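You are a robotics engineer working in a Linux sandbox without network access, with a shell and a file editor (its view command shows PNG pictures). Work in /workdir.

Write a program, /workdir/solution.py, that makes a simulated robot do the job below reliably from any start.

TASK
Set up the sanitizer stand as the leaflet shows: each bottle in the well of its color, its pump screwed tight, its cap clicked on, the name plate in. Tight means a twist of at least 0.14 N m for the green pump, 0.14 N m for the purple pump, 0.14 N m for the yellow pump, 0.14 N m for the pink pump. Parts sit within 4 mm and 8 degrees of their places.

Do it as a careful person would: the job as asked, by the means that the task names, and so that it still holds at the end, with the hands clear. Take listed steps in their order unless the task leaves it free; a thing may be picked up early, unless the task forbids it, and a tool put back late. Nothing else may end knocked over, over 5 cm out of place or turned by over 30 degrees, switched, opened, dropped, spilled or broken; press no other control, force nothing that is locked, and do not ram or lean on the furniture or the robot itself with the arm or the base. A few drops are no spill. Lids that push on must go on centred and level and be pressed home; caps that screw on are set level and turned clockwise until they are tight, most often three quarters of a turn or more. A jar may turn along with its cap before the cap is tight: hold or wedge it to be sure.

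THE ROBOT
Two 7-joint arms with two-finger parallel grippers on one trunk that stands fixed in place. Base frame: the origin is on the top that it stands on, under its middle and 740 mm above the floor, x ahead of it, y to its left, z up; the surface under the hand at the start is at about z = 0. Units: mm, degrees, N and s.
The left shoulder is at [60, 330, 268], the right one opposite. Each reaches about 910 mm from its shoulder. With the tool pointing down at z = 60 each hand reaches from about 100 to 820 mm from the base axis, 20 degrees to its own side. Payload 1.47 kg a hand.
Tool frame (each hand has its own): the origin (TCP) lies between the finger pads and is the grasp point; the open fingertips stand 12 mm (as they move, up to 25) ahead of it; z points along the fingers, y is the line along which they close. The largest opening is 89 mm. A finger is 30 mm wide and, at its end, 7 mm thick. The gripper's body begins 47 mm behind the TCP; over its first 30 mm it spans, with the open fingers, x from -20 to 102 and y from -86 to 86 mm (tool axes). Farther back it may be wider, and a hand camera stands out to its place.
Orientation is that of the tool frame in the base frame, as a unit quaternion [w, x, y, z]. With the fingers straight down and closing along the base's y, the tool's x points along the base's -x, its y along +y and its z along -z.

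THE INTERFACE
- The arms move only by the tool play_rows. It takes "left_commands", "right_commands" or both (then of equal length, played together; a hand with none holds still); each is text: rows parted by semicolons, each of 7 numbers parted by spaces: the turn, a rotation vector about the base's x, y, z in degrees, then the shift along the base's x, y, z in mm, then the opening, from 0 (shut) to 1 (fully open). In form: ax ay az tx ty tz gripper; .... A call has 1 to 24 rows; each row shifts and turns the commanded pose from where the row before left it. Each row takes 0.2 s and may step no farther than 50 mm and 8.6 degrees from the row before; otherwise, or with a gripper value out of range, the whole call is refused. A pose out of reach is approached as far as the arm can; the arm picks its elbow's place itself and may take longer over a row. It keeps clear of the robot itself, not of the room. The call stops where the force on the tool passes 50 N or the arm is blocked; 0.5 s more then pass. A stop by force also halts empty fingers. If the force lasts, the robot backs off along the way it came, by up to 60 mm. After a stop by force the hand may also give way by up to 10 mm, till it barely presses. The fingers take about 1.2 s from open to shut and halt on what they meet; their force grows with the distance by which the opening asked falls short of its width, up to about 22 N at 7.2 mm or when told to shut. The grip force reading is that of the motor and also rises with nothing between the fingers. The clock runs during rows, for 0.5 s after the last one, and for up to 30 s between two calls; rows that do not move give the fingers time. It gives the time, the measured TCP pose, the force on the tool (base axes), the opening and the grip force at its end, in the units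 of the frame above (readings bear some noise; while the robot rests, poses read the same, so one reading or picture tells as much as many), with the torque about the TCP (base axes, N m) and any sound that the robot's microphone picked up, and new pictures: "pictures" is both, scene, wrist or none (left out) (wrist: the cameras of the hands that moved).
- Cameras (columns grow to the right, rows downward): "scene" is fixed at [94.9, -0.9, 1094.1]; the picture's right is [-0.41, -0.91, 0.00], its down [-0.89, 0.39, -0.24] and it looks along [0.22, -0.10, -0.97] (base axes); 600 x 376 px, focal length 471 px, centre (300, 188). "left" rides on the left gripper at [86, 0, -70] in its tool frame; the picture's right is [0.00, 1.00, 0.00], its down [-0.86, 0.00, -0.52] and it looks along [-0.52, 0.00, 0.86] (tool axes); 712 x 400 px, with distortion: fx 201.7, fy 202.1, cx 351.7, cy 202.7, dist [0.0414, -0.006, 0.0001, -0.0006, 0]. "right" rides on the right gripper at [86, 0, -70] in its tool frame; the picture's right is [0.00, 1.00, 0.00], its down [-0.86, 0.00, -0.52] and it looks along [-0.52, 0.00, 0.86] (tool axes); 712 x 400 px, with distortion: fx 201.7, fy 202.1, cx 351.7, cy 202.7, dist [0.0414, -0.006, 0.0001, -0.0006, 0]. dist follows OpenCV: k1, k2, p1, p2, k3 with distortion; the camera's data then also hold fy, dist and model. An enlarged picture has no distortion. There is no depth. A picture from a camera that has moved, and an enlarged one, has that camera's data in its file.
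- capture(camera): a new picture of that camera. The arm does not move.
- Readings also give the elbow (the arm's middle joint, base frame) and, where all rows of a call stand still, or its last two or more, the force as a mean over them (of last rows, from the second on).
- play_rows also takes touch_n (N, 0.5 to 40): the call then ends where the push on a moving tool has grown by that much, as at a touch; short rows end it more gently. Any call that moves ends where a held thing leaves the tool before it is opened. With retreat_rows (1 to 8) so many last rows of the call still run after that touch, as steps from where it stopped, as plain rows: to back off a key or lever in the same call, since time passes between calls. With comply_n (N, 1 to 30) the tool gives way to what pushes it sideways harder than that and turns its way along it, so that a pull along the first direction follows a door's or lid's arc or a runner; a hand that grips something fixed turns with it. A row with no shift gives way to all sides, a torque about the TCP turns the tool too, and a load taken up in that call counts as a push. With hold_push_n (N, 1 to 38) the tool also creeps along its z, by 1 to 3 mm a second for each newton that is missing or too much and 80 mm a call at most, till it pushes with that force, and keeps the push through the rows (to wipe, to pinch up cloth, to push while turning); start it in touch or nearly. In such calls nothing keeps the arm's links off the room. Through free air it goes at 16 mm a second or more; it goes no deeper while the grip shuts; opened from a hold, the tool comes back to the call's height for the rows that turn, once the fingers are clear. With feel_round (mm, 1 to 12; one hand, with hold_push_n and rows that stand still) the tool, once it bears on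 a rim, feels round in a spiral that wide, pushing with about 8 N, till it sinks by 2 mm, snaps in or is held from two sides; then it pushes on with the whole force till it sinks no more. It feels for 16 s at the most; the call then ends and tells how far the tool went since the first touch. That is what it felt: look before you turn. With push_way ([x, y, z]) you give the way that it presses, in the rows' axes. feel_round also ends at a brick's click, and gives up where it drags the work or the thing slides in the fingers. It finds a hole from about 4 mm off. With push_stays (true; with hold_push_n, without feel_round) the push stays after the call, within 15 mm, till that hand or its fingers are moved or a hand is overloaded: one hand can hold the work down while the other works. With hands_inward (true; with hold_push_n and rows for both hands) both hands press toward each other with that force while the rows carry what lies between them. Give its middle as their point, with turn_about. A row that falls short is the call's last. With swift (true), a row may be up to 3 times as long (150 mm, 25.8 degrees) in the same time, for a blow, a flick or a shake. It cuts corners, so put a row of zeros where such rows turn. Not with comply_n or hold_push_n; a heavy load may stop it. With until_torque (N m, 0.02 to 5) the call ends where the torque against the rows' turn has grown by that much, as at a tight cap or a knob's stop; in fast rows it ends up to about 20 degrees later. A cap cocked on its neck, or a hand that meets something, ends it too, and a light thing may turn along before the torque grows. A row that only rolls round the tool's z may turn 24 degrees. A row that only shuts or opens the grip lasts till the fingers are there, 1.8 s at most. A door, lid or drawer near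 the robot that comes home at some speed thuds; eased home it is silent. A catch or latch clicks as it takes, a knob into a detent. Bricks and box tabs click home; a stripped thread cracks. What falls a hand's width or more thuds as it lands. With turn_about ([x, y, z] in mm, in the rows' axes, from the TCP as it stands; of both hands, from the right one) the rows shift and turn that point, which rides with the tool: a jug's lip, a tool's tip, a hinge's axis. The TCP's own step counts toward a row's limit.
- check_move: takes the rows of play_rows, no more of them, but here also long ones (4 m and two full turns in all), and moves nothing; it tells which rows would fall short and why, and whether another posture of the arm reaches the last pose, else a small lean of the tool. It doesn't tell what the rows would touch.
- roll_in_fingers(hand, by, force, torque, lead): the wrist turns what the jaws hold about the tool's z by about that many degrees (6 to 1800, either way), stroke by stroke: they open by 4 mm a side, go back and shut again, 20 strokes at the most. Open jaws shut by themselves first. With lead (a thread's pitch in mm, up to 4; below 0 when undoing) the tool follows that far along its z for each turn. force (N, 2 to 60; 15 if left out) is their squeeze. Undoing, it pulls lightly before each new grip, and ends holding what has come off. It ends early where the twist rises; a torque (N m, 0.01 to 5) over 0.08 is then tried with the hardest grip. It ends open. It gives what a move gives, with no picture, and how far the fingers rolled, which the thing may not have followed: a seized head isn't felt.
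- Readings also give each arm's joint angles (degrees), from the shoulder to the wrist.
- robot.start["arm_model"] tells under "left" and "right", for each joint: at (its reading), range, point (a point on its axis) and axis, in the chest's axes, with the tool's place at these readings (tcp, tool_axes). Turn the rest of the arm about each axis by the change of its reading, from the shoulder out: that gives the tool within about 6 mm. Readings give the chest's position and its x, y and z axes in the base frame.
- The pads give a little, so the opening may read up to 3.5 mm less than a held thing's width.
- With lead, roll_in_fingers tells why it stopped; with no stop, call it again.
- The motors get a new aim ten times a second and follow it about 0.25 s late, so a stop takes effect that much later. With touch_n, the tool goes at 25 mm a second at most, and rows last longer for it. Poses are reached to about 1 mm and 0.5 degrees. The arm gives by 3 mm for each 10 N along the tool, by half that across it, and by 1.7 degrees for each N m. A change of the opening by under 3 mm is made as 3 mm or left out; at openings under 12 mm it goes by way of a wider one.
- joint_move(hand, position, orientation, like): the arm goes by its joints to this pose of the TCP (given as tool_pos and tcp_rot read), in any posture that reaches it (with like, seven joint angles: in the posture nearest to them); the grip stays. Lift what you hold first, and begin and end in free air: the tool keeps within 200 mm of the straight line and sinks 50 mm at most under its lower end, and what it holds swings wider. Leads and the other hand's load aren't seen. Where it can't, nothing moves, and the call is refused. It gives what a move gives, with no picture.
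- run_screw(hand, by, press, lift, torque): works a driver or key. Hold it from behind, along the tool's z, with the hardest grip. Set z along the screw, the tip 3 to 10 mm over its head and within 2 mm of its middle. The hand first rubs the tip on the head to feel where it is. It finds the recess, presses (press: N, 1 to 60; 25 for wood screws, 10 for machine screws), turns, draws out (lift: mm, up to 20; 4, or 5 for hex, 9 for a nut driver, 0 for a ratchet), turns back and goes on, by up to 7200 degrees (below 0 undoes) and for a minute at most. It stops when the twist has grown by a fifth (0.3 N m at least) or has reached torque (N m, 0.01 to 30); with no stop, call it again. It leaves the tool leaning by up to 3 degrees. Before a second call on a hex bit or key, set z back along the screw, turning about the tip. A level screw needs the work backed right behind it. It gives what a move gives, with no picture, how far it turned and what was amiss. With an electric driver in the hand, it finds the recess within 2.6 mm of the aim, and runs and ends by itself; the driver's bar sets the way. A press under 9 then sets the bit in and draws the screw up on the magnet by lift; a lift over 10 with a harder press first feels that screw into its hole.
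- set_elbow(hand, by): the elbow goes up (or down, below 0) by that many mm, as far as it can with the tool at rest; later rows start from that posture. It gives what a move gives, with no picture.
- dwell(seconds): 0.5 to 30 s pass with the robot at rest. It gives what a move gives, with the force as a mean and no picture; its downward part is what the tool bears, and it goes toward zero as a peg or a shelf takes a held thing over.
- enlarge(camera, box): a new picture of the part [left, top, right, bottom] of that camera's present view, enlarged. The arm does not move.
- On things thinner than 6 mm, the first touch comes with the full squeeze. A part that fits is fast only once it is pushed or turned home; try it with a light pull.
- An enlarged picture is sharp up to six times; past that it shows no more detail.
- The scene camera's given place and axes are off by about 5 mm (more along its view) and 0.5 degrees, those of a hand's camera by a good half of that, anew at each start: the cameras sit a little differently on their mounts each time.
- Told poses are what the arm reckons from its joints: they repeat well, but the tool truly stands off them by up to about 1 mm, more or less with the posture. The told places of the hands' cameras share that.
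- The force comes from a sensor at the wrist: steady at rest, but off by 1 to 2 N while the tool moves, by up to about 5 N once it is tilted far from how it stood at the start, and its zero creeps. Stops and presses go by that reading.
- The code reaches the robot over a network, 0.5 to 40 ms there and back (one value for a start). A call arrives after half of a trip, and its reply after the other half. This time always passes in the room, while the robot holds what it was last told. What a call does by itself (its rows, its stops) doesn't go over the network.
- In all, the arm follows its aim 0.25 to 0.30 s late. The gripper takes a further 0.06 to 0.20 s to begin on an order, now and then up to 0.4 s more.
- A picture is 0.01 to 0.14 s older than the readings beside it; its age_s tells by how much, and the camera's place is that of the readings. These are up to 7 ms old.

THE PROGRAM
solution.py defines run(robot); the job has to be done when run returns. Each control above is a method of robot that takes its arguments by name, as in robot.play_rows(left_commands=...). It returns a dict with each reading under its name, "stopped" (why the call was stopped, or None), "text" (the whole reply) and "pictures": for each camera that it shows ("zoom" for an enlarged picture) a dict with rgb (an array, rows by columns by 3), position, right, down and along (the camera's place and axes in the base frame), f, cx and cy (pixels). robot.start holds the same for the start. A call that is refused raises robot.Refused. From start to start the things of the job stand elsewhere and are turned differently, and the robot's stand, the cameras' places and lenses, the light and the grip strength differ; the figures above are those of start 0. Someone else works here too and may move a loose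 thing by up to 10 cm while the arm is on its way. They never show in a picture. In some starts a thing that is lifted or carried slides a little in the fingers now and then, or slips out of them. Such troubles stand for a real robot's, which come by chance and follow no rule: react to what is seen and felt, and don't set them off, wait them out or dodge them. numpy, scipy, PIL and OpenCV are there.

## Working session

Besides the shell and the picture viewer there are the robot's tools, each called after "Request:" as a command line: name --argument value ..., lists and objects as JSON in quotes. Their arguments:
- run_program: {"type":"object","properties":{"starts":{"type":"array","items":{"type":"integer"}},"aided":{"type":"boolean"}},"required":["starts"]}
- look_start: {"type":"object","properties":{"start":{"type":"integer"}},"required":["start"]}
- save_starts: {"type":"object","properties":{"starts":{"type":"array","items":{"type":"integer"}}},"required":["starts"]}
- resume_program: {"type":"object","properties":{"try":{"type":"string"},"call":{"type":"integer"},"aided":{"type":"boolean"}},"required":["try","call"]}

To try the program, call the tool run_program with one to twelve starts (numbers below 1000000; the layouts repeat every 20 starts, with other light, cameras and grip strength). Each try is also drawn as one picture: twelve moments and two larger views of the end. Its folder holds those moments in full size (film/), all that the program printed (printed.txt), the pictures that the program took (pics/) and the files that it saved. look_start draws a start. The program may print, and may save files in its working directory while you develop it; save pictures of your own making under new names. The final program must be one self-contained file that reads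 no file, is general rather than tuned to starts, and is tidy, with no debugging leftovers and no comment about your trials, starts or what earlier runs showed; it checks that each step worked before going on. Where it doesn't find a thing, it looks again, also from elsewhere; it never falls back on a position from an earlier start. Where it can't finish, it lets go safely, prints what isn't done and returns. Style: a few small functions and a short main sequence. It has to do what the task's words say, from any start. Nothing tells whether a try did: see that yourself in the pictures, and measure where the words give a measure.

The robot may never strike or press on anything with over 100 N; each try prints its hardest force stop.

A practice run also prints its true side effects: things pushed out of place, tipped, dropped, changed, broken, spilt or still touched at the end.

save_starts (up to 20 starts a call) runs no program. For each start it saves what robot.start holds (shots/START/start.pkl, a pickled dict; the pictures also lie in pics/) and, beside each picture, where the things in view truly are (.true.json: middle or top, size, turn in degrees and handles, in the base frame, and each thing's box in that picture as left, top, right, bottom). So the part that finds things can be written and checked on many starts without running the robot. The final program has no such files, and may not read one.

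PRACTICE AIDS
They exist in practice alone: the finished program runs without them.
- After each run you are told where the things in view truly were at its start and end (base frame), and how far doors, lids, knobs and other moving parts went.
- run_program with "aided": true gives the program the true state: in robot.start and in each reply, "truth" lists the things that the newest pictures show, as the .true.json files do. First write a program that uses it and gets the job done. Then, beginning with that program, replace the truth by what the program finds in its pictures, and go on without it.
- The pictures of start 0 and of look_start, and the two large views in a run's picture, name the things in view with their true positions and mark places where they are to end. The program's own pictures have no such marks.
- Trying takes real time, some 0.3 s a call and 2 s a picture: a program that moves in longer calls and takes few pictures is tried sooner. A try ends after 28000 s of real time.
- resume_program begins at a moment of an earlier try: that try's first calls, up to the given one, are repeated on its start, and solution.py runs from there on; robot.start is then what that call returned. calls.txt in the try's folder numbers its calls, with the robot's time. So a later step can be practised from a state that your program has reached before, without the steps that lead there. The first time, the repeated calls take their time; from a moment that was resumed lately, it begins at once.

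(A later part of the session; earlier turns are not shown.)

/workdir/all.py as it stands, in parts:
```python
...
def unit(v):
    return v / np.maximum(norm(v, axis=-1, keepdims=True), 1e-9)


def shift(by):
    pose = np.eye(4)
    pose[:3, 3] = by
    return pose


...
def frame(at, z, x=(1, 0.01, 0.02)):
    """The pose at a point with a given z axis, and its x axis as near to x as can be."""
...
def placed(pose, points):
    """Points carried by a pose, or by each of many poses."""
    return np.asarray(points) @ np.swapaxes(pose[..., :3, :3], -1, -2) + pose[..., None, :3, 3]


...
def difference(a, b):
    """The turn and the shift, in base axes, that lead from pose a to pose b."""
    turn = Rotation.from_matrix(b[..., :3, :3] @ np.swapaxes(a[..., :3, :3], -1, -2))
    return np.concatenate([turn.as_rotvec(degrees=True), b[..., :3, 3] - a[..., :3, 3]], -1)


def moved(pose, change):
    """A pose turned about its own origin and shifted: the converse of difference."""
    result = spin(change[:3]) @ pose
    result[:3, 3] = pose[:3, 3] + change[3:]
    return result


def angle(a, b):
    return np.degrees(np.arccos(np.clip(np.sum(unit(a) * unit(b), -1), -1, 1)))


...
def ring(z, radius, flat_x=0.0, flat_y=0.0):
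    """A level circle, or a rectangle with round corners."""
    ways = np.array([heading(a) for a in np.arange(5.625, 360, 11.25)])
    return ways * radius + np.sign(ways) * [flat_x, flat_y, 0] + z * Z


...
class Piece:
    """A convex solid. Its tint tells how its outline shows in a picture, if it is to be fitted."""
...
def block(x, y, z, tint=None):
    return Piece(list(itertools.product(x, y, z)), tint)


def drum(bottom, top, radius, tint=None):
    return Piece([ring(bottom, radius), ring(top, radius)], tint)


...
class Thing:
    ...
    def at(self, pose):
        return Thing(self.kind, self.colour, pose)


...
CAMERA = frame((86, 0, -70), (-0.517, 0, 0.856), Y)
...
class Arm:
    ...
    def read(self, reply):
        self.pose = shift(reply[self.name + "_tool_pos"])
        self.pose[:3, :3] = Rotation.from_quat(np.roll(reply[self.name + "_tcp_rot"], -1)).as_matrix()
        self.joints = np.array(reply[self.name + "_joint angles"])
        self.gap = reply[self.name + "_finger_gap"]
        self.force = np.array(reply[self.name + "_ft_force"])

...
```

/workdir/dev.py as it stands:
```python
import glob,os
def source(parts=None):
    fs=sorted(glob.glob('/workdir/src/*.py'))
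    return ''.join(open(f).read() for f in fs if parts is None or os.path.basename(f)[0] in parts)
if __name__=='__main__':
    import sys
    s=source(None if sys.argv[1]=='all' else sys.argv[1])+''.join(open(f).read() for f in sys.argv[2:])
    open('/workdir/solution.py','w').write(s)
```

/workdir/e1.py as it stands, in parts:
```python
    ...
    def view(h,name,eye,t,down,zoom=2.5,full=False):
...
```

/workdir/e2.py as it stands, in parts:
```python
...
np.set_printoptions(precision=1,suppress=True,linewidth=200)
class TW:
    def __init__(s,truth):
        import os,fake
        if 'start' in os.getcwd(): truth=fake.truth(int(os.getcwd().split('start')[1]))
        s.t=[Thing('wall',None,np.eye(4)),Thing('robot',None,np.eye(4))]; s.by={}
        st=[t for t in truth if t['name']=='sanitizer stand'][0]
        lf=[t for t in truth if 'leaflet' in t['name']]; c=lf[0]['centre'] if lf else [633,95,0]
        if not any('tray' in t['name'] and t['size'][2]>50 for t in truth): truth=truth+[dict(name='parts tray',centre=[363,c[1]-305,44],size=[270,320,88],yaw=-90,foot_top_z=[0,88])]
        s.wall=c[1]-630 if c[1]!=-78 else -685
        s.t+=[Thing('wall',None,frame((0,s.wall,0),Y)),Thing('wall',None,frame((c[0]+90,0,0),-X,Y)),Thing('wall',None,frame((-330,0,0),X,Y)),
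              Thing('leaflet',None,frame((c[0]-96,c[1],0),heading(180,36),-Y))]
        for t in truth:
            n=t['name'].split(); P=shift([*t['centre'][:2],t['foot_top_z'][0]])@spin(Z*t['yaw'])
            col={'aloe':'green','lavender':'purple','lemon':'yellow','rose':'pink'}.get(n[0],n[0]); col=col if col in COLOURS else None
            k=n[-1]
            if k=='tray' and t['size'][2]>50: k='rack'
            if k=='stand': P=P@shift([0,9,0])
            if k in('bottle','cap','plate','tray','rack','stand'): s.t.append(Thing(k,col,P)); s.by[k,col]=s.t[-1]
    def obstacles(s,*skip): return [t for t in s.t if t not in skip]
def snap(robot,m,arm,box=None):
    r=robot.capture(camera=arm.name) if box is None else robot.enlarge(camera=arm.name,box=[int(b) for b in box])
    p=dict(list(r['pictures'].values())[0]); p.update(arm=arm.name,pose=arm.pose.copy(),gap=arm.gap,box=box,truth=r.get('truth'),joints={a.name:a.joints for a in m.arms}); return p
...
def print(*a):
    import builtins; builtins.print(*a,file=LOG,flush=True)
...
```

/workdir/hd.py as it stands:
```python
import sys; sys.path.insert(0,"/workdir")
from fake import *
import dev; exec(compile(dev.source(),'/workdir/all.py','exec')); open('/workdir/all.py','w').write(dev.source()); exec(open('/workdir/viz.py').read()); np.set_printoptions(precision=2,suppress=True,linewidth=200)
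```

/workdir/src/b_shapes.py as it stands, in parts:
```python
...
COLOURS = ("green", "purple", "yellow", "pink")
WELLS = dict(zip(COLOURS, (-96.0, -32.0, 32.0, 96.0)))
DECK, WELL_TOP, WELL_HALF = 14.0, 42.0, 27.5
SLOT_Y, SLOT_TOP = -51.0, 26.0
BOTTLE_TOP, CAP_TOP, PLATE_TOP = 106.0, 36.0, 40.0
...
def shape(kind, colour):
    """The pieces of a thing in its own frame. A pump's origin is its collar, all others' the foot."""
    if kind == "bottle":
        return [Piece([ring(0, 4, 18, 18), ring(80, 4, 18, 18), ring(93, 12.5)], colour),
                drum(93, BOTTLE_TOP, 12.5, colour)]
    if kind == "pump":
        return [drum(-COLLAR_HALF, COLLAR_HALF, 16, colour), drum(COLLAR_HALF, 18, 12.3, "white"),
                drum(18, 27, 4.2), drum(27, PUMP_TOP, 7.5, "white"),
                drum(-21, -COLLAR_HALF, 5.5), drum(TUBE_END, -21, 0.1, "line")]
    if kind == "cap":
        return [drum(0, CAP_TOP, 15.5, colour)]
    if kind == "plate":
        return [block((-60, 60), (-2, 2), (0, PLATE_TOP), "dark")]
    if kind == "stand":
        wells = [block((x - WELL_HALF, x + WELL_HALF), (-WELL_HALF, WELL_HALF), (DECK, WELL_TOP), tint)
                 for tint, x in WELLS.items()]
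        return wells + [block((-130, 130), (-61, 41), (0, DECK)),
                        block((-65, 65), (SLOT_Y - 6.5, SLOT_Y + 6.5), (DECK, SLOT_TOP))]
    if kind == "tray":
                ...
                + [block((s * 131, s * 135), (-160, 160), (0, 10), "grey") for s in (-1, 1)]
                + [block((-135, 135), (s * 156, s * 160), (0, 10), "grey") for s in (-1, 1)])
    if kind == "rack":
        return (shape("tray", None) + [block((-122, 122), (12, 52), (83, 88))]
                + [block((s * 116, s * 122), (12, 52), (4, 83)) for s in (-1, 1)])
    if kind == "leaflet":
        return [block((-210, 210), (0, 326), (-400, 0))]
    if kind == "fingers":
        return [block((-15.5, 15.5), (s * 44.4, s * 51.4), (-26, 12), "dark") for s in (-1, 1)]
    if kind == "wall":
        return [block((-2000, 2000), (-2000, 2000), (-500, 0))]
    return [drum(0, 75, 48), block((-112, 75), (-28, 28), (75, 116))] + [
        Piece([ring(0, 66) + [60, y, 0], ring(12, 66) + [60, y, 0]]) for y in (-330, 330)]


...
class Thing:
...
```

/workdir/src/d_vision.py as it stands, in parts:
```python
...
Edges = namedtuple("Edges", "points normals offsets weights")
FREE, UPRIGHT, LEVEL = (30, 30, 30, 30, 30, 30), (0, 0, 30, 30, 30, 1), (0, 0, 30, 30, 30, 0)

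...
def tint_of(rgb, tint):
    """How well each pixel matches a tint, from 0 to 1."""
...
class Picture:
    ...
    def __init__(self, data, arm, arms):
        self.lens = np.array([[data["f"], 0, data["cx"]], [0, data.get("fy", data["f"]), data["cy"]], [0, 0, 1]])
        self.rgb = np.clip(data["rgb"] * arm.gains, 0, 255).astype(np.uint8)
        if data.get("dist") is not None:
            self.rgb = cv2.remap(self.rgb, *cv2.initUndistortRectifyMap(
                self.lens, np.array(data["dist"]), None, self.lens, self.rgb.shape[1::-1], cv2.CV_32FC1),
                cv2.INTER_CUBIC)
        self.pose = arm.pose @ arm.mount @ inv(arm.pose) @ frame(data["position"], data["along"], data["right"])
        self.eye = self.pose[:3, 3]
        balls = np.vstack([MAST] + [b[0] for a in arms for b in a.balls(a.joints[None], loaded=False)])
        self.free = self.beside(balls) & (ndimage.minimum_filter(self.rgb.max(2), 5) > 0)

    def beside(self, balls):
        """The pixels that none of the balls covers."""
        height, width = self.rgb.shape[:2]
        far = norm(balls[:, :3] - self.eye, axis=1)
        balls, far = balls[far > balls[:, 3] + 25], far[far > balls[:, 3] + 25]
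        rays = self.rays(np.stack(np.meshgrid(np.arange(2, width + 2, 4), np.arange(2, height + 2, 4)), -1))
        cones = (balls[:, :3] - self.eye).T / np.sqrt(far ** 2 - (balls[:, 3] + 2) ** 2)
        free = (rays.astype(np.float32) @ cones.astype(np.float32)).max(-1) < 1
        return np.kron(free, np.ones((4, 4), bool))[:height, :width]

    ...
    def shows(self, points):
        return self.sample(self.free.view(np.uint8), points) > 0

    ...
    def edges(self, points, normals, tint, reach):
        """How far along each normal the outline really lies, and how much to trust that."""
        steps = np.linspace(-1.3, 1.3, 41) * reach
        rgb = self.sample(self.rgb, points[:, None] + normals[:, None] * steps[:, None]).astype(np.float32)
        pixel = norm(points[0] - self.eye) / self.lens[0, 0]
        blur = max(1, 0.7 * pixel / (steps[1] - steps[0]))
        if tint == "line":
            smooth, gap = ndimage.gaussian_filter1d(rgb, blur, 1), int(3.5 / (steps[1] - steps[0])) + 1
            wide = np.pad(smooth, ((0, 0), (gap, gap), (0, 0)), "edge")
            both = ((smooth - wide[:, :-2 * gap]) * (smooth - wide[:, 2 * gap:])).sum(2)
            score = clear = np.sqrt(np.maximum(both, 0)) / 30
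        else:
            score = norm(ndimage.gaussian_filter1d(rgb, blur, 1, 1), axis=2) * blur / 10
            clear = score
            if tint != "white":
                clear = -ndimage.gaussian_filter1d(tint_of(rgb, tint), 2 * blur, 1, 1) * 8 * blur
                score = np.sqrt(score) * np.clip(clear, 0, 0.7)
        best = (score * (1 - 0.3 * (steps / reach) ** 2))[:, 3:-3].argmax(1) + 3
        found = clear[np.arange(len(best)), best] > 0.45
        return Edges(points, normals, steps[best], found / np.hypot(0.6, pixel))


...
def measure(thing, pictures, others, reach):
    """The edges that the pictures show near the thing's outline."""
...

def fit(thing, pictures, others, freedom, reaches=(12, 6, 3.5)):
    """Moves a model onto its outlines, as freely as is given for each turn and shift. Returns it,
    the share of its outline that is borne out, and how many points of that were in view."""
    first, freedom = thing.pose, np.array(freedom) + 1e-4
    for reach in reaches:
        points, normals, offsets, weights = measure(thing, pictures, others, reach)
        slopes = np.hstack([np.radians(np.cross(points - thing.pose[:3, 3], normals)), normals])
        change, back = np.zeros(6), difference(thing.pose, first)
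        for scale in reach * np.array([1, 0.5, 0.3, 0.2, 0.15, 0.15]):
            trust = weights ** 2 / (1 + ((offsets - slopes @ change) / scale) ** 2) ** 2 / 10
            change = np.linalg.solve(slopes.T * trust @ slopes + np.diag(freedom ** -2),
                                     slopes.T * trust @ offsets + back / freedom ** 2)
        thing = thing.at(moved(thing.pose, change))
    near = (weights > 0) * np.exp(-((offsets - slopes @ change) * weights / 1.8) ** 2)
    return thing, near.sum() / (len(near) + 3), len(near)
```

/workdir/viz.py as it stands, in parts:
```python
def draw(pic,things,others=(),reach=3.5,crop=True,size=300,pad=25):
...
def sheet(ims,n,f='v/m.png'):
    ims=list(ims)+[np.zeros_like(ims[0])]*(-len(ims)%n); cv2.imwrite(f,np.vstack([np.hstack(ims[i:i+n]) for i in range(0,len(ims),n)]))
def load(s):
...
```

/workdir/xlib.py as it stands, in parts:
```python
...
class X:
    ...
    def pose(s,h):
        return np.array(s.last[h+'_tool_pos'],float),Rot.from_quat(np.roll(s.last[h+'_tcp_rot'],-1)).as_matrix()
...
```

```bash
cd /workdir && python3 - <<'E'
p='/workdir/src/d_vision.py'; s=open(p).read()
s=s.replace('''        self.pose = arm.pose @ arm.mount @ inv(arm.pose) @ frame(data["position"], data["along"], data["right"])
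        self.eye = self.pose[:3, 3]
''','''        self.arm, self.tool = arm, arm.pose
        self.told = inv(arm.pose) @ frame(data["position"], data["along"], data["right"])
        self.locate()
''').replace('''    def beside(self, balls):''','''    def locate(self):
        self.pose = self.tool @ self.arm.mount @ self.told
        self.eye = self.pose[:3, 3]

    def beside(self, balls):''')
i=s.index('def fit(thing')
s=s[:i]+'''def leverage(edges, pose):
    """How far each edge moves for a turn about, and a shift along, each axis of a pose."""
    moments = np.radians(np.cross(edges.points - pose[:3, 3], edges.normals))
    return np.hstack([moments @ pose[:3, :3], edges.normals @ pose[:3, :3]])


def adjust(slopes, offsets, weights, back, freedom, reach):
    """The change that explains the offsets best, with outliers ignored and a pull toward back."""
    change, stiffness = np.zeros(len(back)), (np.array(freedom) + 1e-4) ** -2
    for scale in reach * np.array([1, 0.5, 0.3, 0.2, 0.2, 0.2]):
        trusted = slopes.T * (weights / (1 + ((offsets - slopes @ change) / scale) ** 2)) ** 2 / 10
        change = np.linalg.solve(trusted @ slopes + np.diag(stiffness), trusted @ offsets + back * stiffness)
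    return change


def fit(thing, pictures, others, freedom, reaches=(12, 6, 3.5)):
    """Moves a model onto its outlines, as freely as is given for each turn and shift. Returns it,
    the share of its outline that is borne out, and how many points of that were in view."""
    first = thing.pose
    for reach in reaches:
        edges = measure(thing, pictures, others, reach)
        slopes = leverage(edges, shift(thing.pose[:3, 3]))
        change = adjust(slopes, *edges[2:], difference(thing.pose, first), freedom, reach)
        thing = thing.at(moved(thing.pose, change))
    near = (edges.weights > 0) * np.exp(-((edges.offsets - slopes @ change) * edges.weights / 2) ** 2)
    return thing, near.sum() / (len(near) + 3), len(near)


def calibrate(arms, things, pictures, others):
    """Finds how the cameras sit on the hands: so that all pictures agree on where the things stand."""
    count = len(arms) + len(things)
    for reach in (8, 5, 3, 3):
        rows = []
        for (i, thing), picture in itertools.product(enumerate(things, len(arms)), pictures):
            edges = measure(thing, [picture], [other for other in others if other is not thing], reach)
            slopes = np.zeros((len(edges.points), count, 6))
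            slopes[:, i] = leverage(edges, shift(thing.pose[:3, 3]))
            slopes[:, arms.index(picture.arm)] = -leverage(edges, picture.tool)
            rows.append((slopes.reshape(-1, 6 * count), *edges[2:]))
        back = np.ravel([difference(arm.mount, np.eye(4)) for arm in arms] + [np.zeros(6)] * len(things))
        changes = adjust(*map(np.concatenate, zip(*rows)), back, MOUNT * len(arms) + LEVEL * len(things), reach)
        for item, change in zip(arms + things, changes.reshape(-1, 6)):
            name = "mount" if item in arms else "pose"
            setattr(item, name, moved(getattr(item, name), change))
        for picture in pictures:
            picture.locate()


'''
s=s.replace("FREE, UPRIGHT, LEVEL =","MOUNT = (0.3, 0.3, 0.3, 3, 3, 3)\nFREE, UPRIGHT, LEVEL =")
open(p,'w').write(s)
E
cat >> hd.py <<'E'
_s=open('/workdir/e2.py').read(); exec(_s[_s.index('class TW'):_s.index('def snap')])
S=[0,2,4,5,8,9,13,14,16,17,19]
E
cat > /tmp/t7.py <<'E'
exec(open('/workdir/hd.py').read())
D={};M={}
for s in S:
    arms,shots,pic,T=load(s); w=TW(T); P=[pic(d) for d in shots if d['box'] and d['tag']!='fingers']
    th=[t for t in w.t if t.kind in('cap','bottle','stand')]; p0=[t.pose.copy() for t in th]; t0=time.time()
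    calibrate(arms,th,P,w.t); M[s]=[a.mount for a in arms]
    e=np.array([difference(a,t.pose) for a,t in zip(p0,th)]); st=w.by['stand',None]; i=th.index(st)
    print(s,*[difference(np.eye(4),a.mount) for a in arms],'xy',np.delete(e,i,0)[:,3:5].mean(0),np.delete(e,i,0)[:,3:5].std(0),'stand',(inv(p0[i])@st.pose)[:2,3],round(e[i,2],1),round(time.time()-t0,1))
    for t in th+[w.by['plate',None]]:
        if t.kind=='plate': t.pose=fit(t,P,[o for o in w.t if o is not t],LEVEL,(4,3))[0].pose
        e=measure(t,P,[o for o in w.t if o is not t],4); k=e.weights>1
        D.setdefault(t.kind,[]).append(np.column_stack([placed(inv(t.pose),e.points),e.normals@t.pose[:3,:3],e.offsets])[k])
D={k:np.vstack(v) for k,v in D.items()}; pickle.dump(D,open('/tmp/D.pkl','wb')); pickle.dump(M,open('mounts.pkl','wb'))
E
cat > /tmp/t8.py <<'E'
import pickle,numpy as np
np.set_printoptions(precision=2,suppress=True,linewidth=200)
D=pickle.load(open('/tmp/D.pkl','rb'))
for k,d in D.items():
    print(k); zs=np.unique(np.r_[-1,np.arange(1,d[:,2].max()-2,13 if k!='bottle' else 7),d[:,2].max()-.5,200])
    for a,b in zip(zs,zs[1:]):
        r=[]
        for lo,hi in((-1,-.6),(-.6,-.2),(-.2,.2),(.2,.6),(.6,1)):
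            m=(d[:,2]>a)&(d[:,2]<=b)&(d[:,5]>lo)&(d[:,5]<=hi); r.append('%5.2f(%4d)'%(np.median(d[m,6]),m.sum()) if m.sum()>8 else ' '*11)
        print('%5.1f'%a,*r)
    az=np.degrees(np.arctan2(abs(d[:,4]),abs(d[:,3]))); m=(abs(d[:,5])<.1)&(d[:,2]<75)
    print([round(float(np.median(d[m&(az>a)&(az<a+10),6])),2) for a in range(0,90,10)])
d=D['stand']
for x in(-96,-32,32,96):
    m=(abs(d[:,0]-x)<30)&(abs(d[:,6])<2); A=np.c_[d[m,3:6],abs(d[m,3:6])]; print(x,np.linalg.lstsq(A,d[m,6],rcond=None)[0])
E
python3 /tmp/t7.py; python3 /tmp/t8.py 2>/dev/null
```

```text
0 [ 0.22  0.2   0.07  0.78 -2.4  -4.72] [ 0.1   0.02  0.07  0.88 -0.32  3.96] xy [-0.13  0.85] [0.99 0.92] stand [-1.15  1.44] 0.6 1.4
2 [-0.1   0.21  0.27  6.82  1.08 -2.79] [-0.07  0.16 -0.03  1.91 -0.51 -2.75] xy [-0.97  0.85] [0.7  0.59] stand [-0.88  0.46] -0.6 1.4
4 [ 0.36  0.09  0.07 -1.88 -3.63  1.04] [ 0.19 -0.22  0.21 -1.24 -3.62  0.74] xy [1.28 1.87] [1.01 0.39] stand [-1.87  2.81] -0.1 1.2
5 [-0.15  0.18  0.05  1.15  2.63 -2.02] [ 0.15 -0.28 -0.18 -0.92  0.01  1.41] xy [ 0.71 -1.33] [1.23 1.05] stand [1.57 2.65] 0.0 1.2
8 [ 0.01  0.04 -0.16  1.18  0.03 -1.68] [ 0.14 -0.15 -0.35  2.04  1.16  1.75] xy [1.83 0.76] [0.57 0.49] stand [-0.73  4.06] -0.0 1.1
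9 [ 0.17  0.21 -0.4   0.43  0.09 -0.88] [ 0.2  -0.01  0.05 -0.66 -0.55  6.67] xy [-0.05 -0.32] [1.06 0.95] stand [0.52 2.17] 0.3 1.3
13 [ 0.13  0.14 -0.04  0.45  2.62 -1.48] [-0.03 -0.19 -0.28  0.97  0.34  3.87] xy [0.36 0.17] [1.06 0.83] stand [0.03 2.34] 0.4 1.4
14 [ 0.1   0.13  0.09  2.17  2.88 -4.21] [ 0.11 -0.02  0.14  2.5   0.09  1.11] xy [ 0.01 -0.3 ] [0.75 0.73] stand [0.43 1.49] 0.0 1.4
16 [-0.11  0.21 -0.04  5.72  0.57 -1.84] [-0.34 -0.05 -0.06  0.98  3.32 -1.79] xy [-0.87  0.05] [0.97 1.16] stand [0.08 0.13] 0.2 1.2
17 [ 0.21  0.04 -0.24 -4.3   1.35  2.07] [-0.22  0.1  -0.   -2.36 -0.38  0.66] xy [1.28 0.48] [0.86 0.64] stand [-0.75  3.88] 0.5 1.2
19 [ 0.17 -0.23  0.23 -1.36  0.13 -1.7 ] [-0.19  0.18  0.15 -2.72  0.6   2.52] xy [-0.78  0.51] [1.29 0.95] stand [0.17 1.62] -0.3 1.2
stand
 -1.0                                                            
  1.0 -1.82( 299) -0.78(1868) -1.56( 753)                        
 14.0 -1.82(  72) -0.52( 731) -0.26(1069)                        
 27.0                          0.00(1004)                        
 40.0                         -0.26(  62)                        
 41.5                          0.00(1394) -0.26(3628)  0.00(2374)
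[-0.52, -0.26, -0.26, 0.0, 0.0, 0.0, -0.26, 0.0, -0.26]
bottle
 -1.0 -1.30( 456) -0.78( 666) -0.78( 510)                        
  1.0                         -0.78( 184)                        
  8.0                         -0.65( 198)                        
 15.0                         -0.52( 193)                        
 22.0                         -0.52( 186)                        
 29.0                         -0.52( 173)                        
 36.0                         -0.52( 157)                        
 43.0                         -0.26( 163)                        
 50.0                         -0.52( 188)                        
 57.0                         -0.26( 161)                        
 64.0                         -0.26( 163)                        
 71.0                         -0.26( 148)                        
 78.0                         -0.26( 545) -0.26( 660)  0.26( 100)
 85.0                                                  1.30(  65)
 92.0                         -1.17(  28)                        
 99.0                         -1.30(  70)                        
105.5                         -2.34(  38) -2.60( 453) -2.34( 241)
[-0.52, -0.52, -0.52, -0.39, -0.26, -0.78, -0.52, -0.78, -0.52]
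cap
 -1.0 -0.26( 568)  0.00( 509) -0.26( 267)                        
  1.0                         -0.26( 629)                        
 14.0                         -0.26( 640)                        
 27.0                          0.00( 409)                        
 35.5                         -0.26( 366) -0.78( 515) -0.78( 647)
[-0.26, -0.26, -0.26, -0.26, -0.26, -0.26, -0.26, 0.0, -0.26]
plate
 -1.0  1.82( 172)  0.26( 204) -0.78(  59)                        
  1.0                         -0.26(  89)                        
 14.0                         -0.26(  94)                        
 27.0                         -0.26(  88)                        
 39.5                          0.00( 114)  0.00( 116) -0.26( 276)
[0.52, 0.0, 0.0, -0.91, 0.0, 0.91, -1.56, -1.82, -0.26]
-96 [-0.12  0.22  0.5  -0.06 -0.04 -0.96]
-32 [-0.    0.12  0.76 -0.27 -0.1  -0.41]
32 [ 0.06  0.17  0.85 -0.26 -0.16 -0.54]
96 [ 0.2   0.16  0.83 -0.1  -0.12 -0.79]
```

```bash
cd /workdir && cat > /tmp/t9.py <<'E'
exec(open('/workdir/hd.py').read())
M=pickle.load(open('mounts.pkl','rb')); ims=[]
for s in (16,14,17):
    arms,shots,pic,T=load(s); w=TW(T)
    for a,m in zip(arms,M[s]): a.mount=m
    P=[pic(d) for d in shots if d['box']]
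    C=[]
    for t in w.t:
        if t.kind=='bottle':
            for p in P:
                if p.shows(placed(t.pose,t.corners)[None]).all(): C.append((p.lens[0,0]/norm(p.eye-t.pose[:3,3])*angle(p.eye-t.pose[:3,3],Z),t,p))
    for _,t,p in sorted(C,key=lambda c:-c[0])[:2]:
        t=fit(t,[p],[],LEVEL,(4,3))[0]; ims.append(draw(p,t,size=500,pad=8))
sheet(ims,3)
E
python3 /tmp/t9.py
```

```text
(no output)
```

View /workdir/v/m.png

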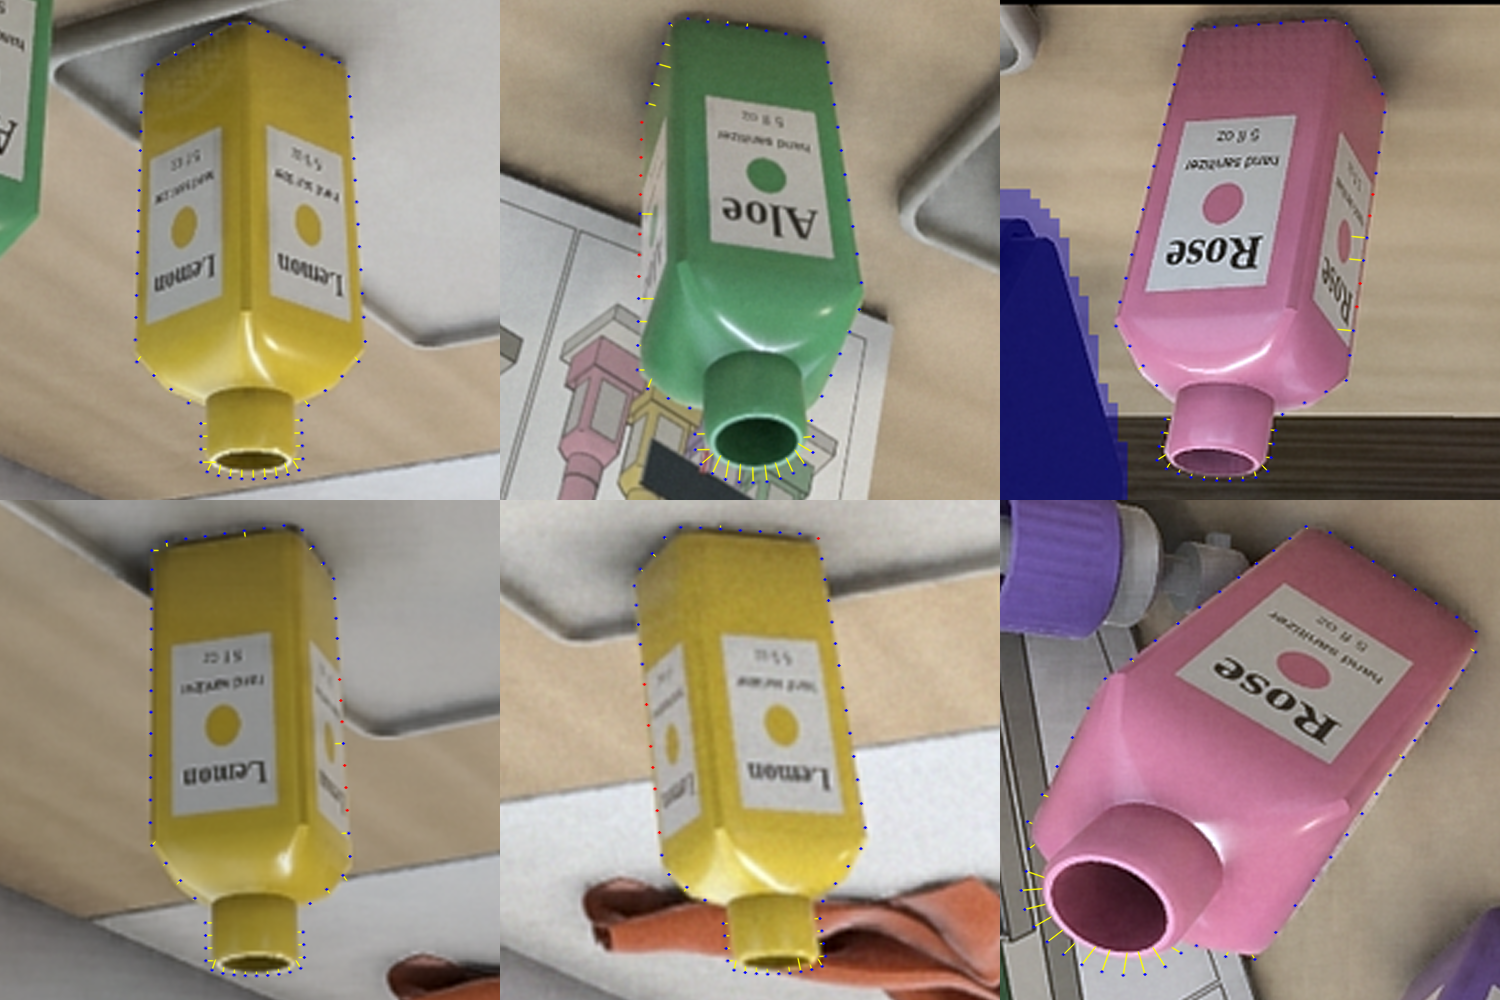

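```bash
cd /workdir && python3 - <<'E'
p='/workdir/src/b_shapes.py'; s=open(p).read()
s=s.replace('ring(0, 4, 18, 18), ring(80, 4, 18, 18), ring(93, 12.5)]','ring(0, 4, 18, 18), ring(78, 4, 18, 18), ring(87, 11, 7, 7), ring(91, 12)]').replace('drum(93, BOTTLE_TOP, 12.5, colour)','drum(91, BOTTLE_TOP, 11.2, colour)')
open(p,'w').write(s)
E
sed -i 's/P@shift(\[0,9,0\])/P@shift([0,11,0])/' e2.py
cat > /tmp/t10.py <<'E'
exec(open('/workdir/hd.py').read())
names='b_foot b_half b_corner b_top b_sh neck_r neck_top c_foot c_r c_rtop c_top deck hx hy w_top pitch yoff'.split(); NS=len(names)
rows=[];M={}
for si,s in enumerate(S):
    arms,shots,pic,T=load(s); w=TW(T); P=[pic(d) for d in shots if d['box']]
    th=[t for t in w.t if t.kind in('cap','bottle','stand')]; p0=[t.pose.copy() for t in th]
    LEVEL=(0,0,.3,.2,.2,0); calibrate(arms,th,P,w.t); M[s]=[a.mount for a in arms]
    for t,q in zip(th,p0):
        t.pose[:3,3]=q[:3,3]
        for p in P:
            e=measure(t,[p],[o for o in w.t if o is not t],3); L=placed(inv(t.pose),e.points); n=e.normals@t.pose[:3,:3]; z=L[:,2]; r=norm(n[:,:2],axis=1); l1=abs(n[:,:2]).sum(1); nz=n[:,2]
            A=np.zeros((len(z),NS+12*len(S)))
            if t.kind=='bottle': A[:,:7]=np.c_[(z<.5)*nz,(z<79)*l1,(z<79)*(r-l1),np.interp(z,[0,78,87],[0,1,0])*nz,np.interp(z,[78,87,91],[0,1,0]),(z>91)*r,(z>92)*nz]
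            if t.kind=='cap': A[:,7:11]=np.c_[(z<.5)*nz,r*(1-z/36),r*z/36,(z>30)*nz]
            if t.kind=='stand': A[:,11:17]=np.c_[(z<20)*nz,abs(n[:,:2]),(z>30)*nz,np.round(L[:,0]/64+.5)*n[:,0]-.5*n[:,0],n[:,1]]
            k=NS+12*si+6*arms.index(p.arm); A[:,k:k+6]=-leverage(e,p.tool); rows.append((A,e.offsets,e.weights))
A,o,wt=map(np.concatenate,zip(*rows)); back=np.r_[np.zeros(NS),np.ravel([difference(m,np.eye(4)) for s in S for m in M[s]])]
c=adjust(A,o,wt,back,(5,)*NS+MOUNT*2*len(S),4); print(dict(zip(names,c.round(2).tolist())))
for si,s in enumerate(S):
    M[s]=[moved(m,c[NS+12*si+6*i:][:6]) for i,m in enumerate(M[s])]
m=np.array([difference(np.eye(4),m) for s in S for m in M[s]]); print(m.mean(0),m.std(0)); pickle.dump(M,open('mounts.pkl','wb')); print(np.percentile(abs(o-A@c)[wt>0],[50,75,90]))
E
python3 /tmp/t10.py
```

```text
{'b_foot': 1.97, 'b_half': -0.36, 'b_corner': 0.86, 'b_top': 1.82, 'b_sh': 0.82, 'neck_r': -0.72, 'neck_top': -0.8, 'c_foot': 0.09, 'c_r': -0.27, 'c_rtop': -0.41, 'c_top': -0.58, 'deck': 2.06, 'hx': -0.2, 'hy': -0.14, 'w_top': 0.5, 'pitch': -0.07, 'yoff': 0.03}
[ 0.05  0.03 -0.09 -0.01  0.36 -0.01] [0.18 0.23 0.18 2.58 1.83 3.01]
[0.52 1.07 1.8 ]
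```

```bash
cd /workdir && python3 - <<'E'
p='/workdir/src/b_shapes.py'; s=open(p).read()
s=s.replace('ring(0, 4, 18, 18), ring(78, 4, 18, 18), ring(87, 11, 7, 7), ring(91, 12)]','ring(1.5, 4.5, 17.2, 17.2), ring(79.5, 4.5, 17.2, 17.2), ring(87.5, 11, 7, 7), ring(91, 12)]').replace('14.0, 42.0, 27.5','16.0, 42.0, 27.4').replace('11.2, colour','11, colour').replace('drum(0, CAP_TOP, 15.5, colour)','drum(0, CAP_TOP - 0.5, 15.25, colour)')
open(p,'w').write(s)
E
sed -i 's/(z<.5)\*nz,(z<79)\*l1,(z<79)/(z<2)*nz,(z<80)*l1,(z<80)/' /tmp/t10.py; python3 /tmp/t10.py; python3 - <<'E'
p='/workdir/src/d_vision.py'; s=open(p).read()
s=s.replace('''            score = norm(ndimage.gaussian_filter1d(rgb, blur, 1, 1), axis=2) * blur / 10
            clear = score
            if tint != "white":
                clear = -ndimage.gaussian_filter1d(tint_of(rgb, tint), 2 * blur, 1, 1) * 8 * blur
                score = np.sqrt(score) * np.clip(clear, 0, 0.7)
''','''            shade = unit(rgb + 20) if tint in COLOURS else rgb
            score = clear = norm(ndimage.gaussian_filter1d(shade, blur, 1, 1), axis=2) * blur / 10
            if tint != "white":
                clear = -ndimage.gaussian_filter1d(tint_of(rgb, tint), 2 * blur, 1, 1) * 8 * blur
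                score = score * np.clip(clear, 0, 0.7)
''')
open(p,'w').write(s)
E
python3 /tmp/t10.py
```

```text
{'b_foot': 0.92, 'b_half': -0.12, 'b_corner': 0.29, 'b_top': 0.65, 'b_sh': 0.72, 'neck_r': -0.55, 'neck_top': -0.7, 'c_foot': 0.09, 'c_r': -0.06, 'c_rtop': -0.16, 'c_top': -0.14, 'deck': 0.28, 'hx': -0.1, 'hy': -0.06, 'w_top': 0.55, 'pitch': -0.06, 'yoff': 0.03}
[ 0.05  0.03 -0.09 -0.1   0.31  0.  ] [0.19 0.23 0.17 2.62 1.89 3.05]
[0.51 1.09 1.86]
{'b_foot': 0.72, 'b_half': -0.19, 'b_corner': 0.41, 'b_top': 0.18, 'b_sh': 0.27, 'neck_r': -0.43, 'neck_top': -1.14, 'c_foot': 0.04, 'c_r': -0.19, 'c_rtop': -0.11, 'c_top': -0.62, 'deck': 0.46, 'hx': 0.06, 'hy': -0.13, 'w_top': 0.31, 'pitch': -0.17, 'yoff': 0.03}
[ 0.05  0.05 -0.08 -0.14  0.36  0.48] [0.19 0.2  0.17 2.77 1.89 2.96]
[0.5  1.04 1.87]
```

```bash
cd /workdir && python3 - <<'E'
p='/workdir/src/b_shapes.py'; s=open(p).read()
s=s.replace('ring(1.5, 4.5, 17.2, 17.2), ring(79.5, 4.5, 17.2, 17.2), ring(87.5, 11, 7, 7), ring(91, 12)]','ring(2, 5, 16.6, 16.6), ring(80, 5, 16.6, 16.6), ring(88, 11, 7, 7), ring(91, 12)]').replace('drum(91, BOTTLE_TOP, 11, colour)','drum(91, BOTTLE_TOP - 1, 10.7, colour)').replace('CAP_TOP - 0.5, 15.25','CAP_TOP - 1, 15.1')
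s=s.replace('''        return [block((-15.5, 15.5), (s * 44.4, s * 51.4), (-26, 12), "dark") for s in (-1, 1)]''','''        pad = np.vstack([ring(y, 4, 11, 16) for y in (44.4, 51.4)])[:, [0, 2, 1]] - 8 * Z
        return [Piece([pad * [1, side, 1]], "dark") for side in (-1, 1)]''')
open(p,'w').write(s)
E
python3 /tmp/t10.py; cat > /tmp/t11.py <<'E'
exec(open('/workdir/hd.py').read())
M=pickle.load(open('mounts.pkl','rb')); R=[];ims=[];E=[]
for s in S:
    arms,shots,pic,T=load(s); w=TW(T); P=[pic(d) for d in shots if d['box'] and d['tag'] in('start','survey','stand')]
    th=[t for t in w.t if t.kind in('cap','bottle','stand')]; p0=[t.pose.copy() for t in th]
    calibrate(arms,th,P,w.t); e=np.array([difference(a,t.pose) for a,t in zip(p0,th)]); out=[]
    for a,m in zip(arms,M[s]):
        out.append(difference(m,a.mount)[3:]); E.append(out[-1]); a.mount=m; F=[]
        for d in shots:
            if d['tag']=='fingers' and d['arm']==a.name:
                p=pic(d); p.free[:]=True; t,q,n=fit(Thing('fingers',None,p.tool),[p],[],(0,0,0,30,30,30),(5,3,2)); F.append((inv(p.tool)@t.pose)[:3,3])
        out+=[np.median(F,0),np.std(F,0)]; R.append(out[-2])
        if s in(0,13): ims.append(draw(p,t,crop=False)[:396])
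    print(s,*out,'xy',e[:,3:5].mean(0),e[:,3:5].std(0))
print(np.mean(E,0),np.std(E,0),np.mean(R,0),np.std(R,0)); sheet(ims,2)
E
python3 /tmp/t11.py
```

```text
{'b_foot': 0.21, 'b_half': -0.17, 'b_corner': -0.31, 'b_top': -0.45, 'b_sh': -0.04, 'neck_r': -0.09, 'neck_top': -0.3, 'c_foot': -0.04, 'c_r': -0.06, 'c_rtop': 0.04, 'c_top': -0.24, 'deck': 0.39, 'hx': 0.06, 'hy': -0.13, 'w_top': 0.23, 'pitch': -0.17, 'yoff': 0.04}
[ 0.05  0.05 -0.08 -0.13  0.35  0.56] [0.19 0.2  0.17 2.77 1.91 2.97]
[0.5  1.04 1.88]
0 [-0.35  0.57  0.19] [ 0.82 -0.4  -0.39] [0.3  0.47 0.15] [ 0.3   0.61 -0.09] [ 0.34 -0.14 -1.  ] [1.24 1.69 0.45] xy [-0.13  1.15] [0.41 0.89]
2 [-0.34 -0.14  0.92] [ 0.44 -0.25 -1.19] [0.37 0.52 0.08] [ 0.03 -0.07  1.21] [ 1.57  1.14 -1.4 ] [1.28 1.33 0.46] xy [-0.87  0.61] [0.81 0.88]
4 [ 0.97 -2.29 -0.4 ] [ 1.53 -0.28 -1.23] [0.36 0.37 0.16] [-0.21  1.08 -1.1 ] [ 1.05  0.31 -0.04] [1.23 1.62 0.39] xy [1.42 1.87] [0.36 0.29]
5 [-0.27  0.45 -0.99] [ 0.6   0.52 -1.04] [0.48 0.25 0.11] [1.24 1.22 0.1 ] [ 0.53 -2.73 -2.81] [0.8  1.85 0.11] xy [ 0.49 -1.42] [0.51 1.  ]
8 [ 1.07 -0.48  0.23] [ 0.86  0.87 -1.67] [0. 0. 0.] [ 2.26 -1.25 -0.72] [-2.11  1.18 -0.61] [1.26 1.16 0.34] xy [2.09 0.71] [0.42 0.19]
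9 [ 0.82  0.84 -0.87] [ 0.8   0.01 -0.66] [0.44 0.36 0.18] [ 1.23  0.28 -0.05] [ 0.8  -1.59 -1.86] [1.47 1.69 0.3 ] xy [-0.19 -0.62] [0.7  0.71]
13 [ 0.05 -0.04  0.05] [ 0.71  0.39 -1.64] [0.27 0.44 0.04] [0.13 0.34 0.46] [-2.33  0.11 -1.66] [1.62 0.92 0.46] xy [-0.06  0.04] [0.27 0.53]
14 [ 0.14  0.13 -0.48] [ 0.68  0.43 -1.08] [0.3  0.33 0.12] [ 0.52  1.26 -0.2 ] [ 1.22 -1.89 -2.29] [0.93 1.2  0.82] xy [-0.02 -0.32] [0.45 0.62]
16 [-0.08 -0.13 -0.11] [ 0.35  0.42 -1.07] [0.4  0.21 0.19] [-0.89  0.02  1.06] [ 3.18  0.33 -0.94] [1.62 1.08 0.44] xy [-0.39  0.05] [0.42 0.46]
17 [ 1.6   1.34 -0.4 ] [ 0.33 -0.04 -2.24] [0.28 0.49 0.19] [ 1.46 -0.42 -1.1 ] [-0.61  0.67 -0.1 ] [1.23 1.24 0.48] xy [1.43 0.55] [0.75 0.48]
19 [ 0.16 -0.04 -0.23] [ 0.4  -0.42 -0.81] [0.39 0.53 0.3 ] [ 1.38  0.99 -0.23] [ 1.73  0.52 -1.03] [1.7  1.56 0.37] xy [ 0.25 -0.86] [0.38 0.6 ]
[ 0.51  0.19 -0.12] [0.78 0.83 0.63] [ 0.59 -0.04 -1.22] [1.13 0.93 0.68]
```

View /workdir/v/m.png

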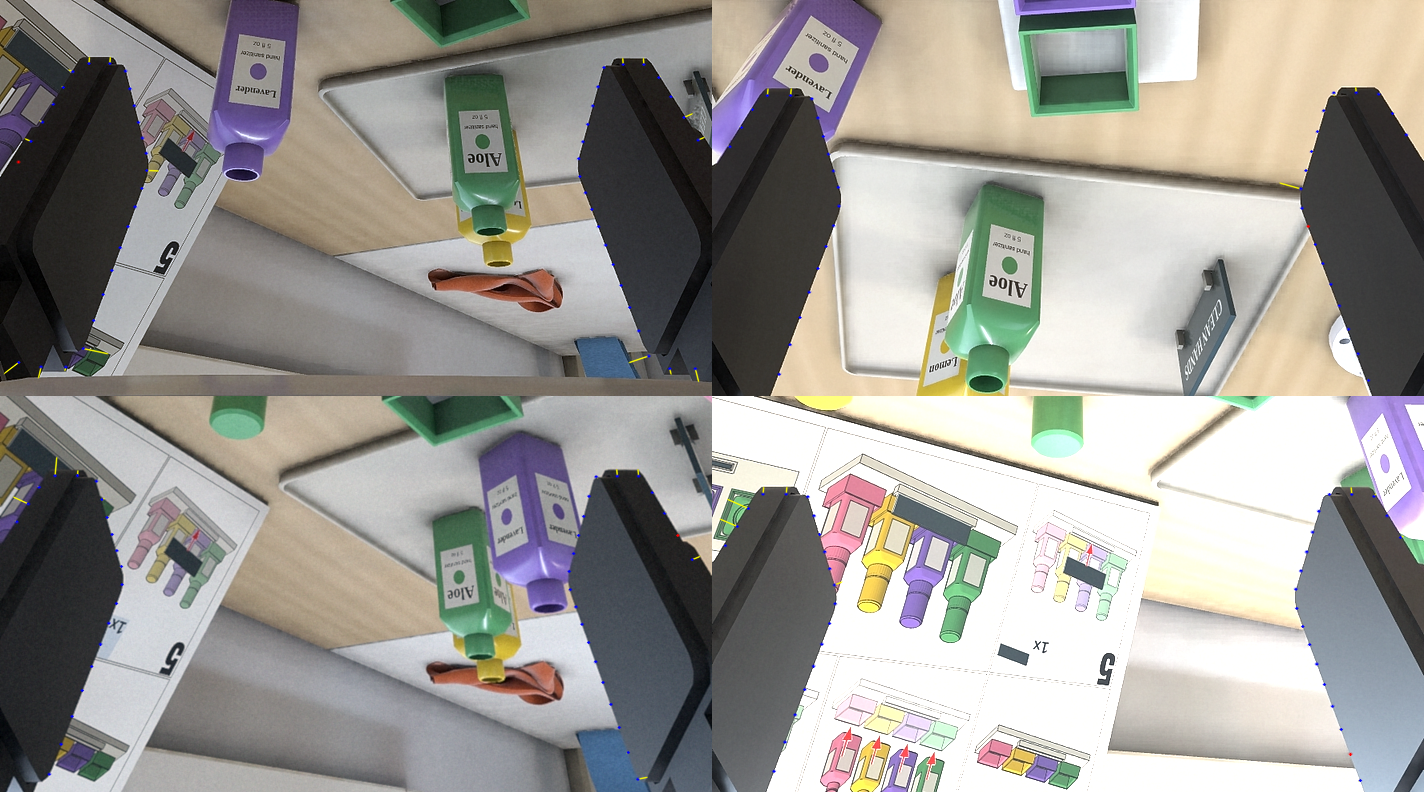

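```bash
cd /workdir && cat > /tmp/t12.py <<'E'
exec(open('/workdir/hd.py').read())
M=pickle.load(open('mounts.pkl','rb'))
for s in (0,16):
    arms,shots,pic,T=load(s)
    for a,m in zip(arms,M[s]):
        a.mount=m
        for d in shots:
            if d['tag']=='fingers' and d['arm']==a.name:
                p=pic(d); p.free[:]=True; t,q,n=fit(Thing('fingers',None,p.tool),[p],[],(0,0,0,30,30,30),(5,3,2))
                print(s,a.name,difference(CAMERA,p.told),(inv(p.tool)@t.pose)[:3,3],(inv(p.pose)@t.pose)[:3,3],p.tool[:3,0],d['f'],d['cx'],d['cy'])
print(d['right'].tolist(),d['position'].tolist())
E
python3 /tmp/t12.py
```

```text
0 left [ 0.02 -0.03  0.04  0.6  -0.1   0.1 ] [ 0.91 -0.57 -0.5 ] [  1.5   35.71 108.54] [-1.  0.  0.] 606.6 354.7 -36.2
0 left [-0.1   0.    0.01  0.06  0.2   0.4 ] [ 0.57  0.01 -0.18] [  1.6   35.62 108.44] [ 0.94  0.   -0.34] 606.6 354.7 -36.2
0 left [ 0.12 -0.07  0.    0.32 -0.69  0.27] [ 0.73 -1.23 -0.28] [  1.52  35.55 108.55] [-0.47  0.81 -0.34] 606.6 354.7 -36.2
0 left [-0.07 -0.03  0.01  0.94  0.05  0.13] [ 1.38 -0.23 -0.52] [  1.54  35.64 108.43] [-0.47 -0.81 -0.34] 606.6 354.7 -36.2
0 right [ 0.11  0.01  0.03 -0.2   1.97 -1.1 ] [ 0.15  1.18 -1.  ] [  0.6   39.53 100.4 ] [-1. -0. -0.] 606.6 354.7 -36.2
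0 right [ 0.02 -0.06 -0.01  0.11 -2.37 -0.99] [ 0.53 -3.02 -0.87] [  0.59  39.36 100.41] [ 0.94 -0.   -0.34] 606.6 354.7 -36.2
0 right [ 0.09 -0.04  0.01  1.68  1.64 -1.98] [ 2.03  0.88 -1.99] [  0.59  39.5  100.35] [-0.47  0.81 -0.35] 606.6 354.7 -36.2
0 right [-0.08 -0.06 -0.07 -1.9  -0.78 -1.05] [-1.47 -1.16 -1.  ] [  0.67  39.38 100.35] [ 0. -1.  0.] 606.6 354.7 -36.2
16 left [-0.07  0.07  0.03 -0.2  -0.2   0.  ] [ 0.07  0.35 -1.07] [ -1.16  42.1  106.81] [-1.  0.  0.] 606.6 354.7 -36.2
16 left [ 0.05 -0.06  0.03  0.84  0.11  0.14] [ 1.1   0.5  -1.07] [ -1.19  41.93 106.79] [ 0.94 -0.   -0.34] 606.6 354.7 -36.2
16 left [ 0.06 -0.    0.   -0.11  0.2   0.41] [ 0.22  0.59 -0.63] [ -1.22  41.9  106.85] [-0.5   0.87 -0.  ] 606.6 354.7 -36.2
16 left [-0.13  0.07  0.13  0.18 -0.38 -0.09] [ 0.49  0.03 -1.1 ] [ -1.23  42.04 106.84] [-0.47 -0.81 -0.35] 606.6 354.7 -36.2
16 right [ 0.05  0.07  0.01  2.   -1.16 -1.2 ] [ 4.14 -0.45 -1.33] [ -2.97  36.83 105.71] [-1.  0.  0.] 606.6 354.7 -36.2
16 right [ 0.04 -0.21 -0.01 -1.53  0.81  0.13] [ 0.25  1.51 -0.41] [ -3.02  36.85 105.73] [ 0.94  0.   -0.34] 606.6 354.7 -36.2
16 right [ 0.05  0.03  0.09  0.1  -1.57 -1.18] [ 2.22 -1.1  -0.55] [ -3.09  36.4  106.39] [-0.47  0.81 -0.35] 606.6 354.7 -36.2
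16 right [ 0.02  0.03 -0.04  2.16  0.31 -1.08] [ 4.16  1.12 -1.37] [ -2.97  36.96 105.68] [-0.87 -0.5   0.  ] 606.6 354.7 -36.2
[1.0, -0.0051, -0.0024] [179.4, 641.5, 226.7]
```

```bash
cd /workdir && cat > /tmp/t13.py <<'E'
exec(open('/workdir/hd.py').read())
for s in (0,16):
    arms,shots,pic,T=load(s)
    for d in shots[:15]:
        p=pic(d); print(s,p.name,p.tag,p.box is None,difference(CAMERA,p.told)[3:])
E
python3 /tmp/t13.py; cp src/d_vision.py /tmp/d.bak; cp mounts.pkl /tmp/m.bak; sed -i 's/self.told = inv(arm.pose) @ frame(.*/self.told = CAMERA/' src/d_vision.py; python3 /tmp/t10.py; cp /tmp/d.bak src/d_vision.py
```

```text
0 left start True [ 0.7 -0.1  0.1]
0 left start False [ 0.7 -0.1  0.1]
0 left fingers False [ 0.6 -0.1  0.1]
0 right start True [-0.2   1.97 -1.1 ]
0 right start False [-0.2   1.97 -1.1 ]
0 right fingers False [-0.2   1.97 -1.1 ]
0 right survey False [ 0.81 -2.32 -0.84]
0 right survey False [ 0.81 -2.32 -0.84]
0 right survey True [ 0.81 -2.32 -0.84]
0 right survey False [ 0.63 -2.5  -0.78]
0 right survey False [ 0.63 -2.5  -0.78]
0 right survey True [ 0.63 -2.5  -0.78]
0 right survey False [ 0.86 -2.37 -1.27]
0 right survey False [ 0.86 -2.37 -1.27]
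0 right survey True [ 0.86 -2.37 -1.27]
16 left start True [-0.2 -0.2  0. ]
16 left start False [-0.2 -0.2  0. ]
16 left fingers False [-0.2 -0.2  0. ]
16 right start True [ 2.   -1.16 -1.2 ]
16 right start False [ 2.   -1.16 -1.2 ]
16 right fingers False [ 2.   -1.16 -1.2 ]
16 right survey False [-1.43  1.08 -1.01]
16 right survey False [-1.33  1.18 -1.01]
16 right survey True [-1.33  1.18 -1.01]
16 right survey False [-1.42  0.82 -0.77]
16 right survey False [-1.42  0.82 -0.77]
16 right survey True [-1.52  0.82 -0.77]
16 right survey False [-1.76 -0.46 -1.04]
16 right survey False [-1.76 -0.46 -1.14]
16 right survey True [-1.8  -0.37 -1.14]
{'b_foot': 0.02, 'b_half': -0.28, 'b_corner': -0.69, 'b_top': -0.4, 'b_sh': 0.12, 'neck_r': -0.01, 'neck_top': -0.14, 'c_foot': 0.03, 'c_r': -0.06, 'c_rtop': 0.05, 'c_top': -0.17, 'deck': 0.71, 'hx': 0.09, 'hy': -0.12, 'w_top': 0.36, 'pitch': -0.12, 'yoff': 0.02}
[ 0.06  0.05 -0.05  0.03  0.42  0.14] [0.15 0.18 0.17 2.78 1.58 2.82]
[0.38 0.7  1.08]
```

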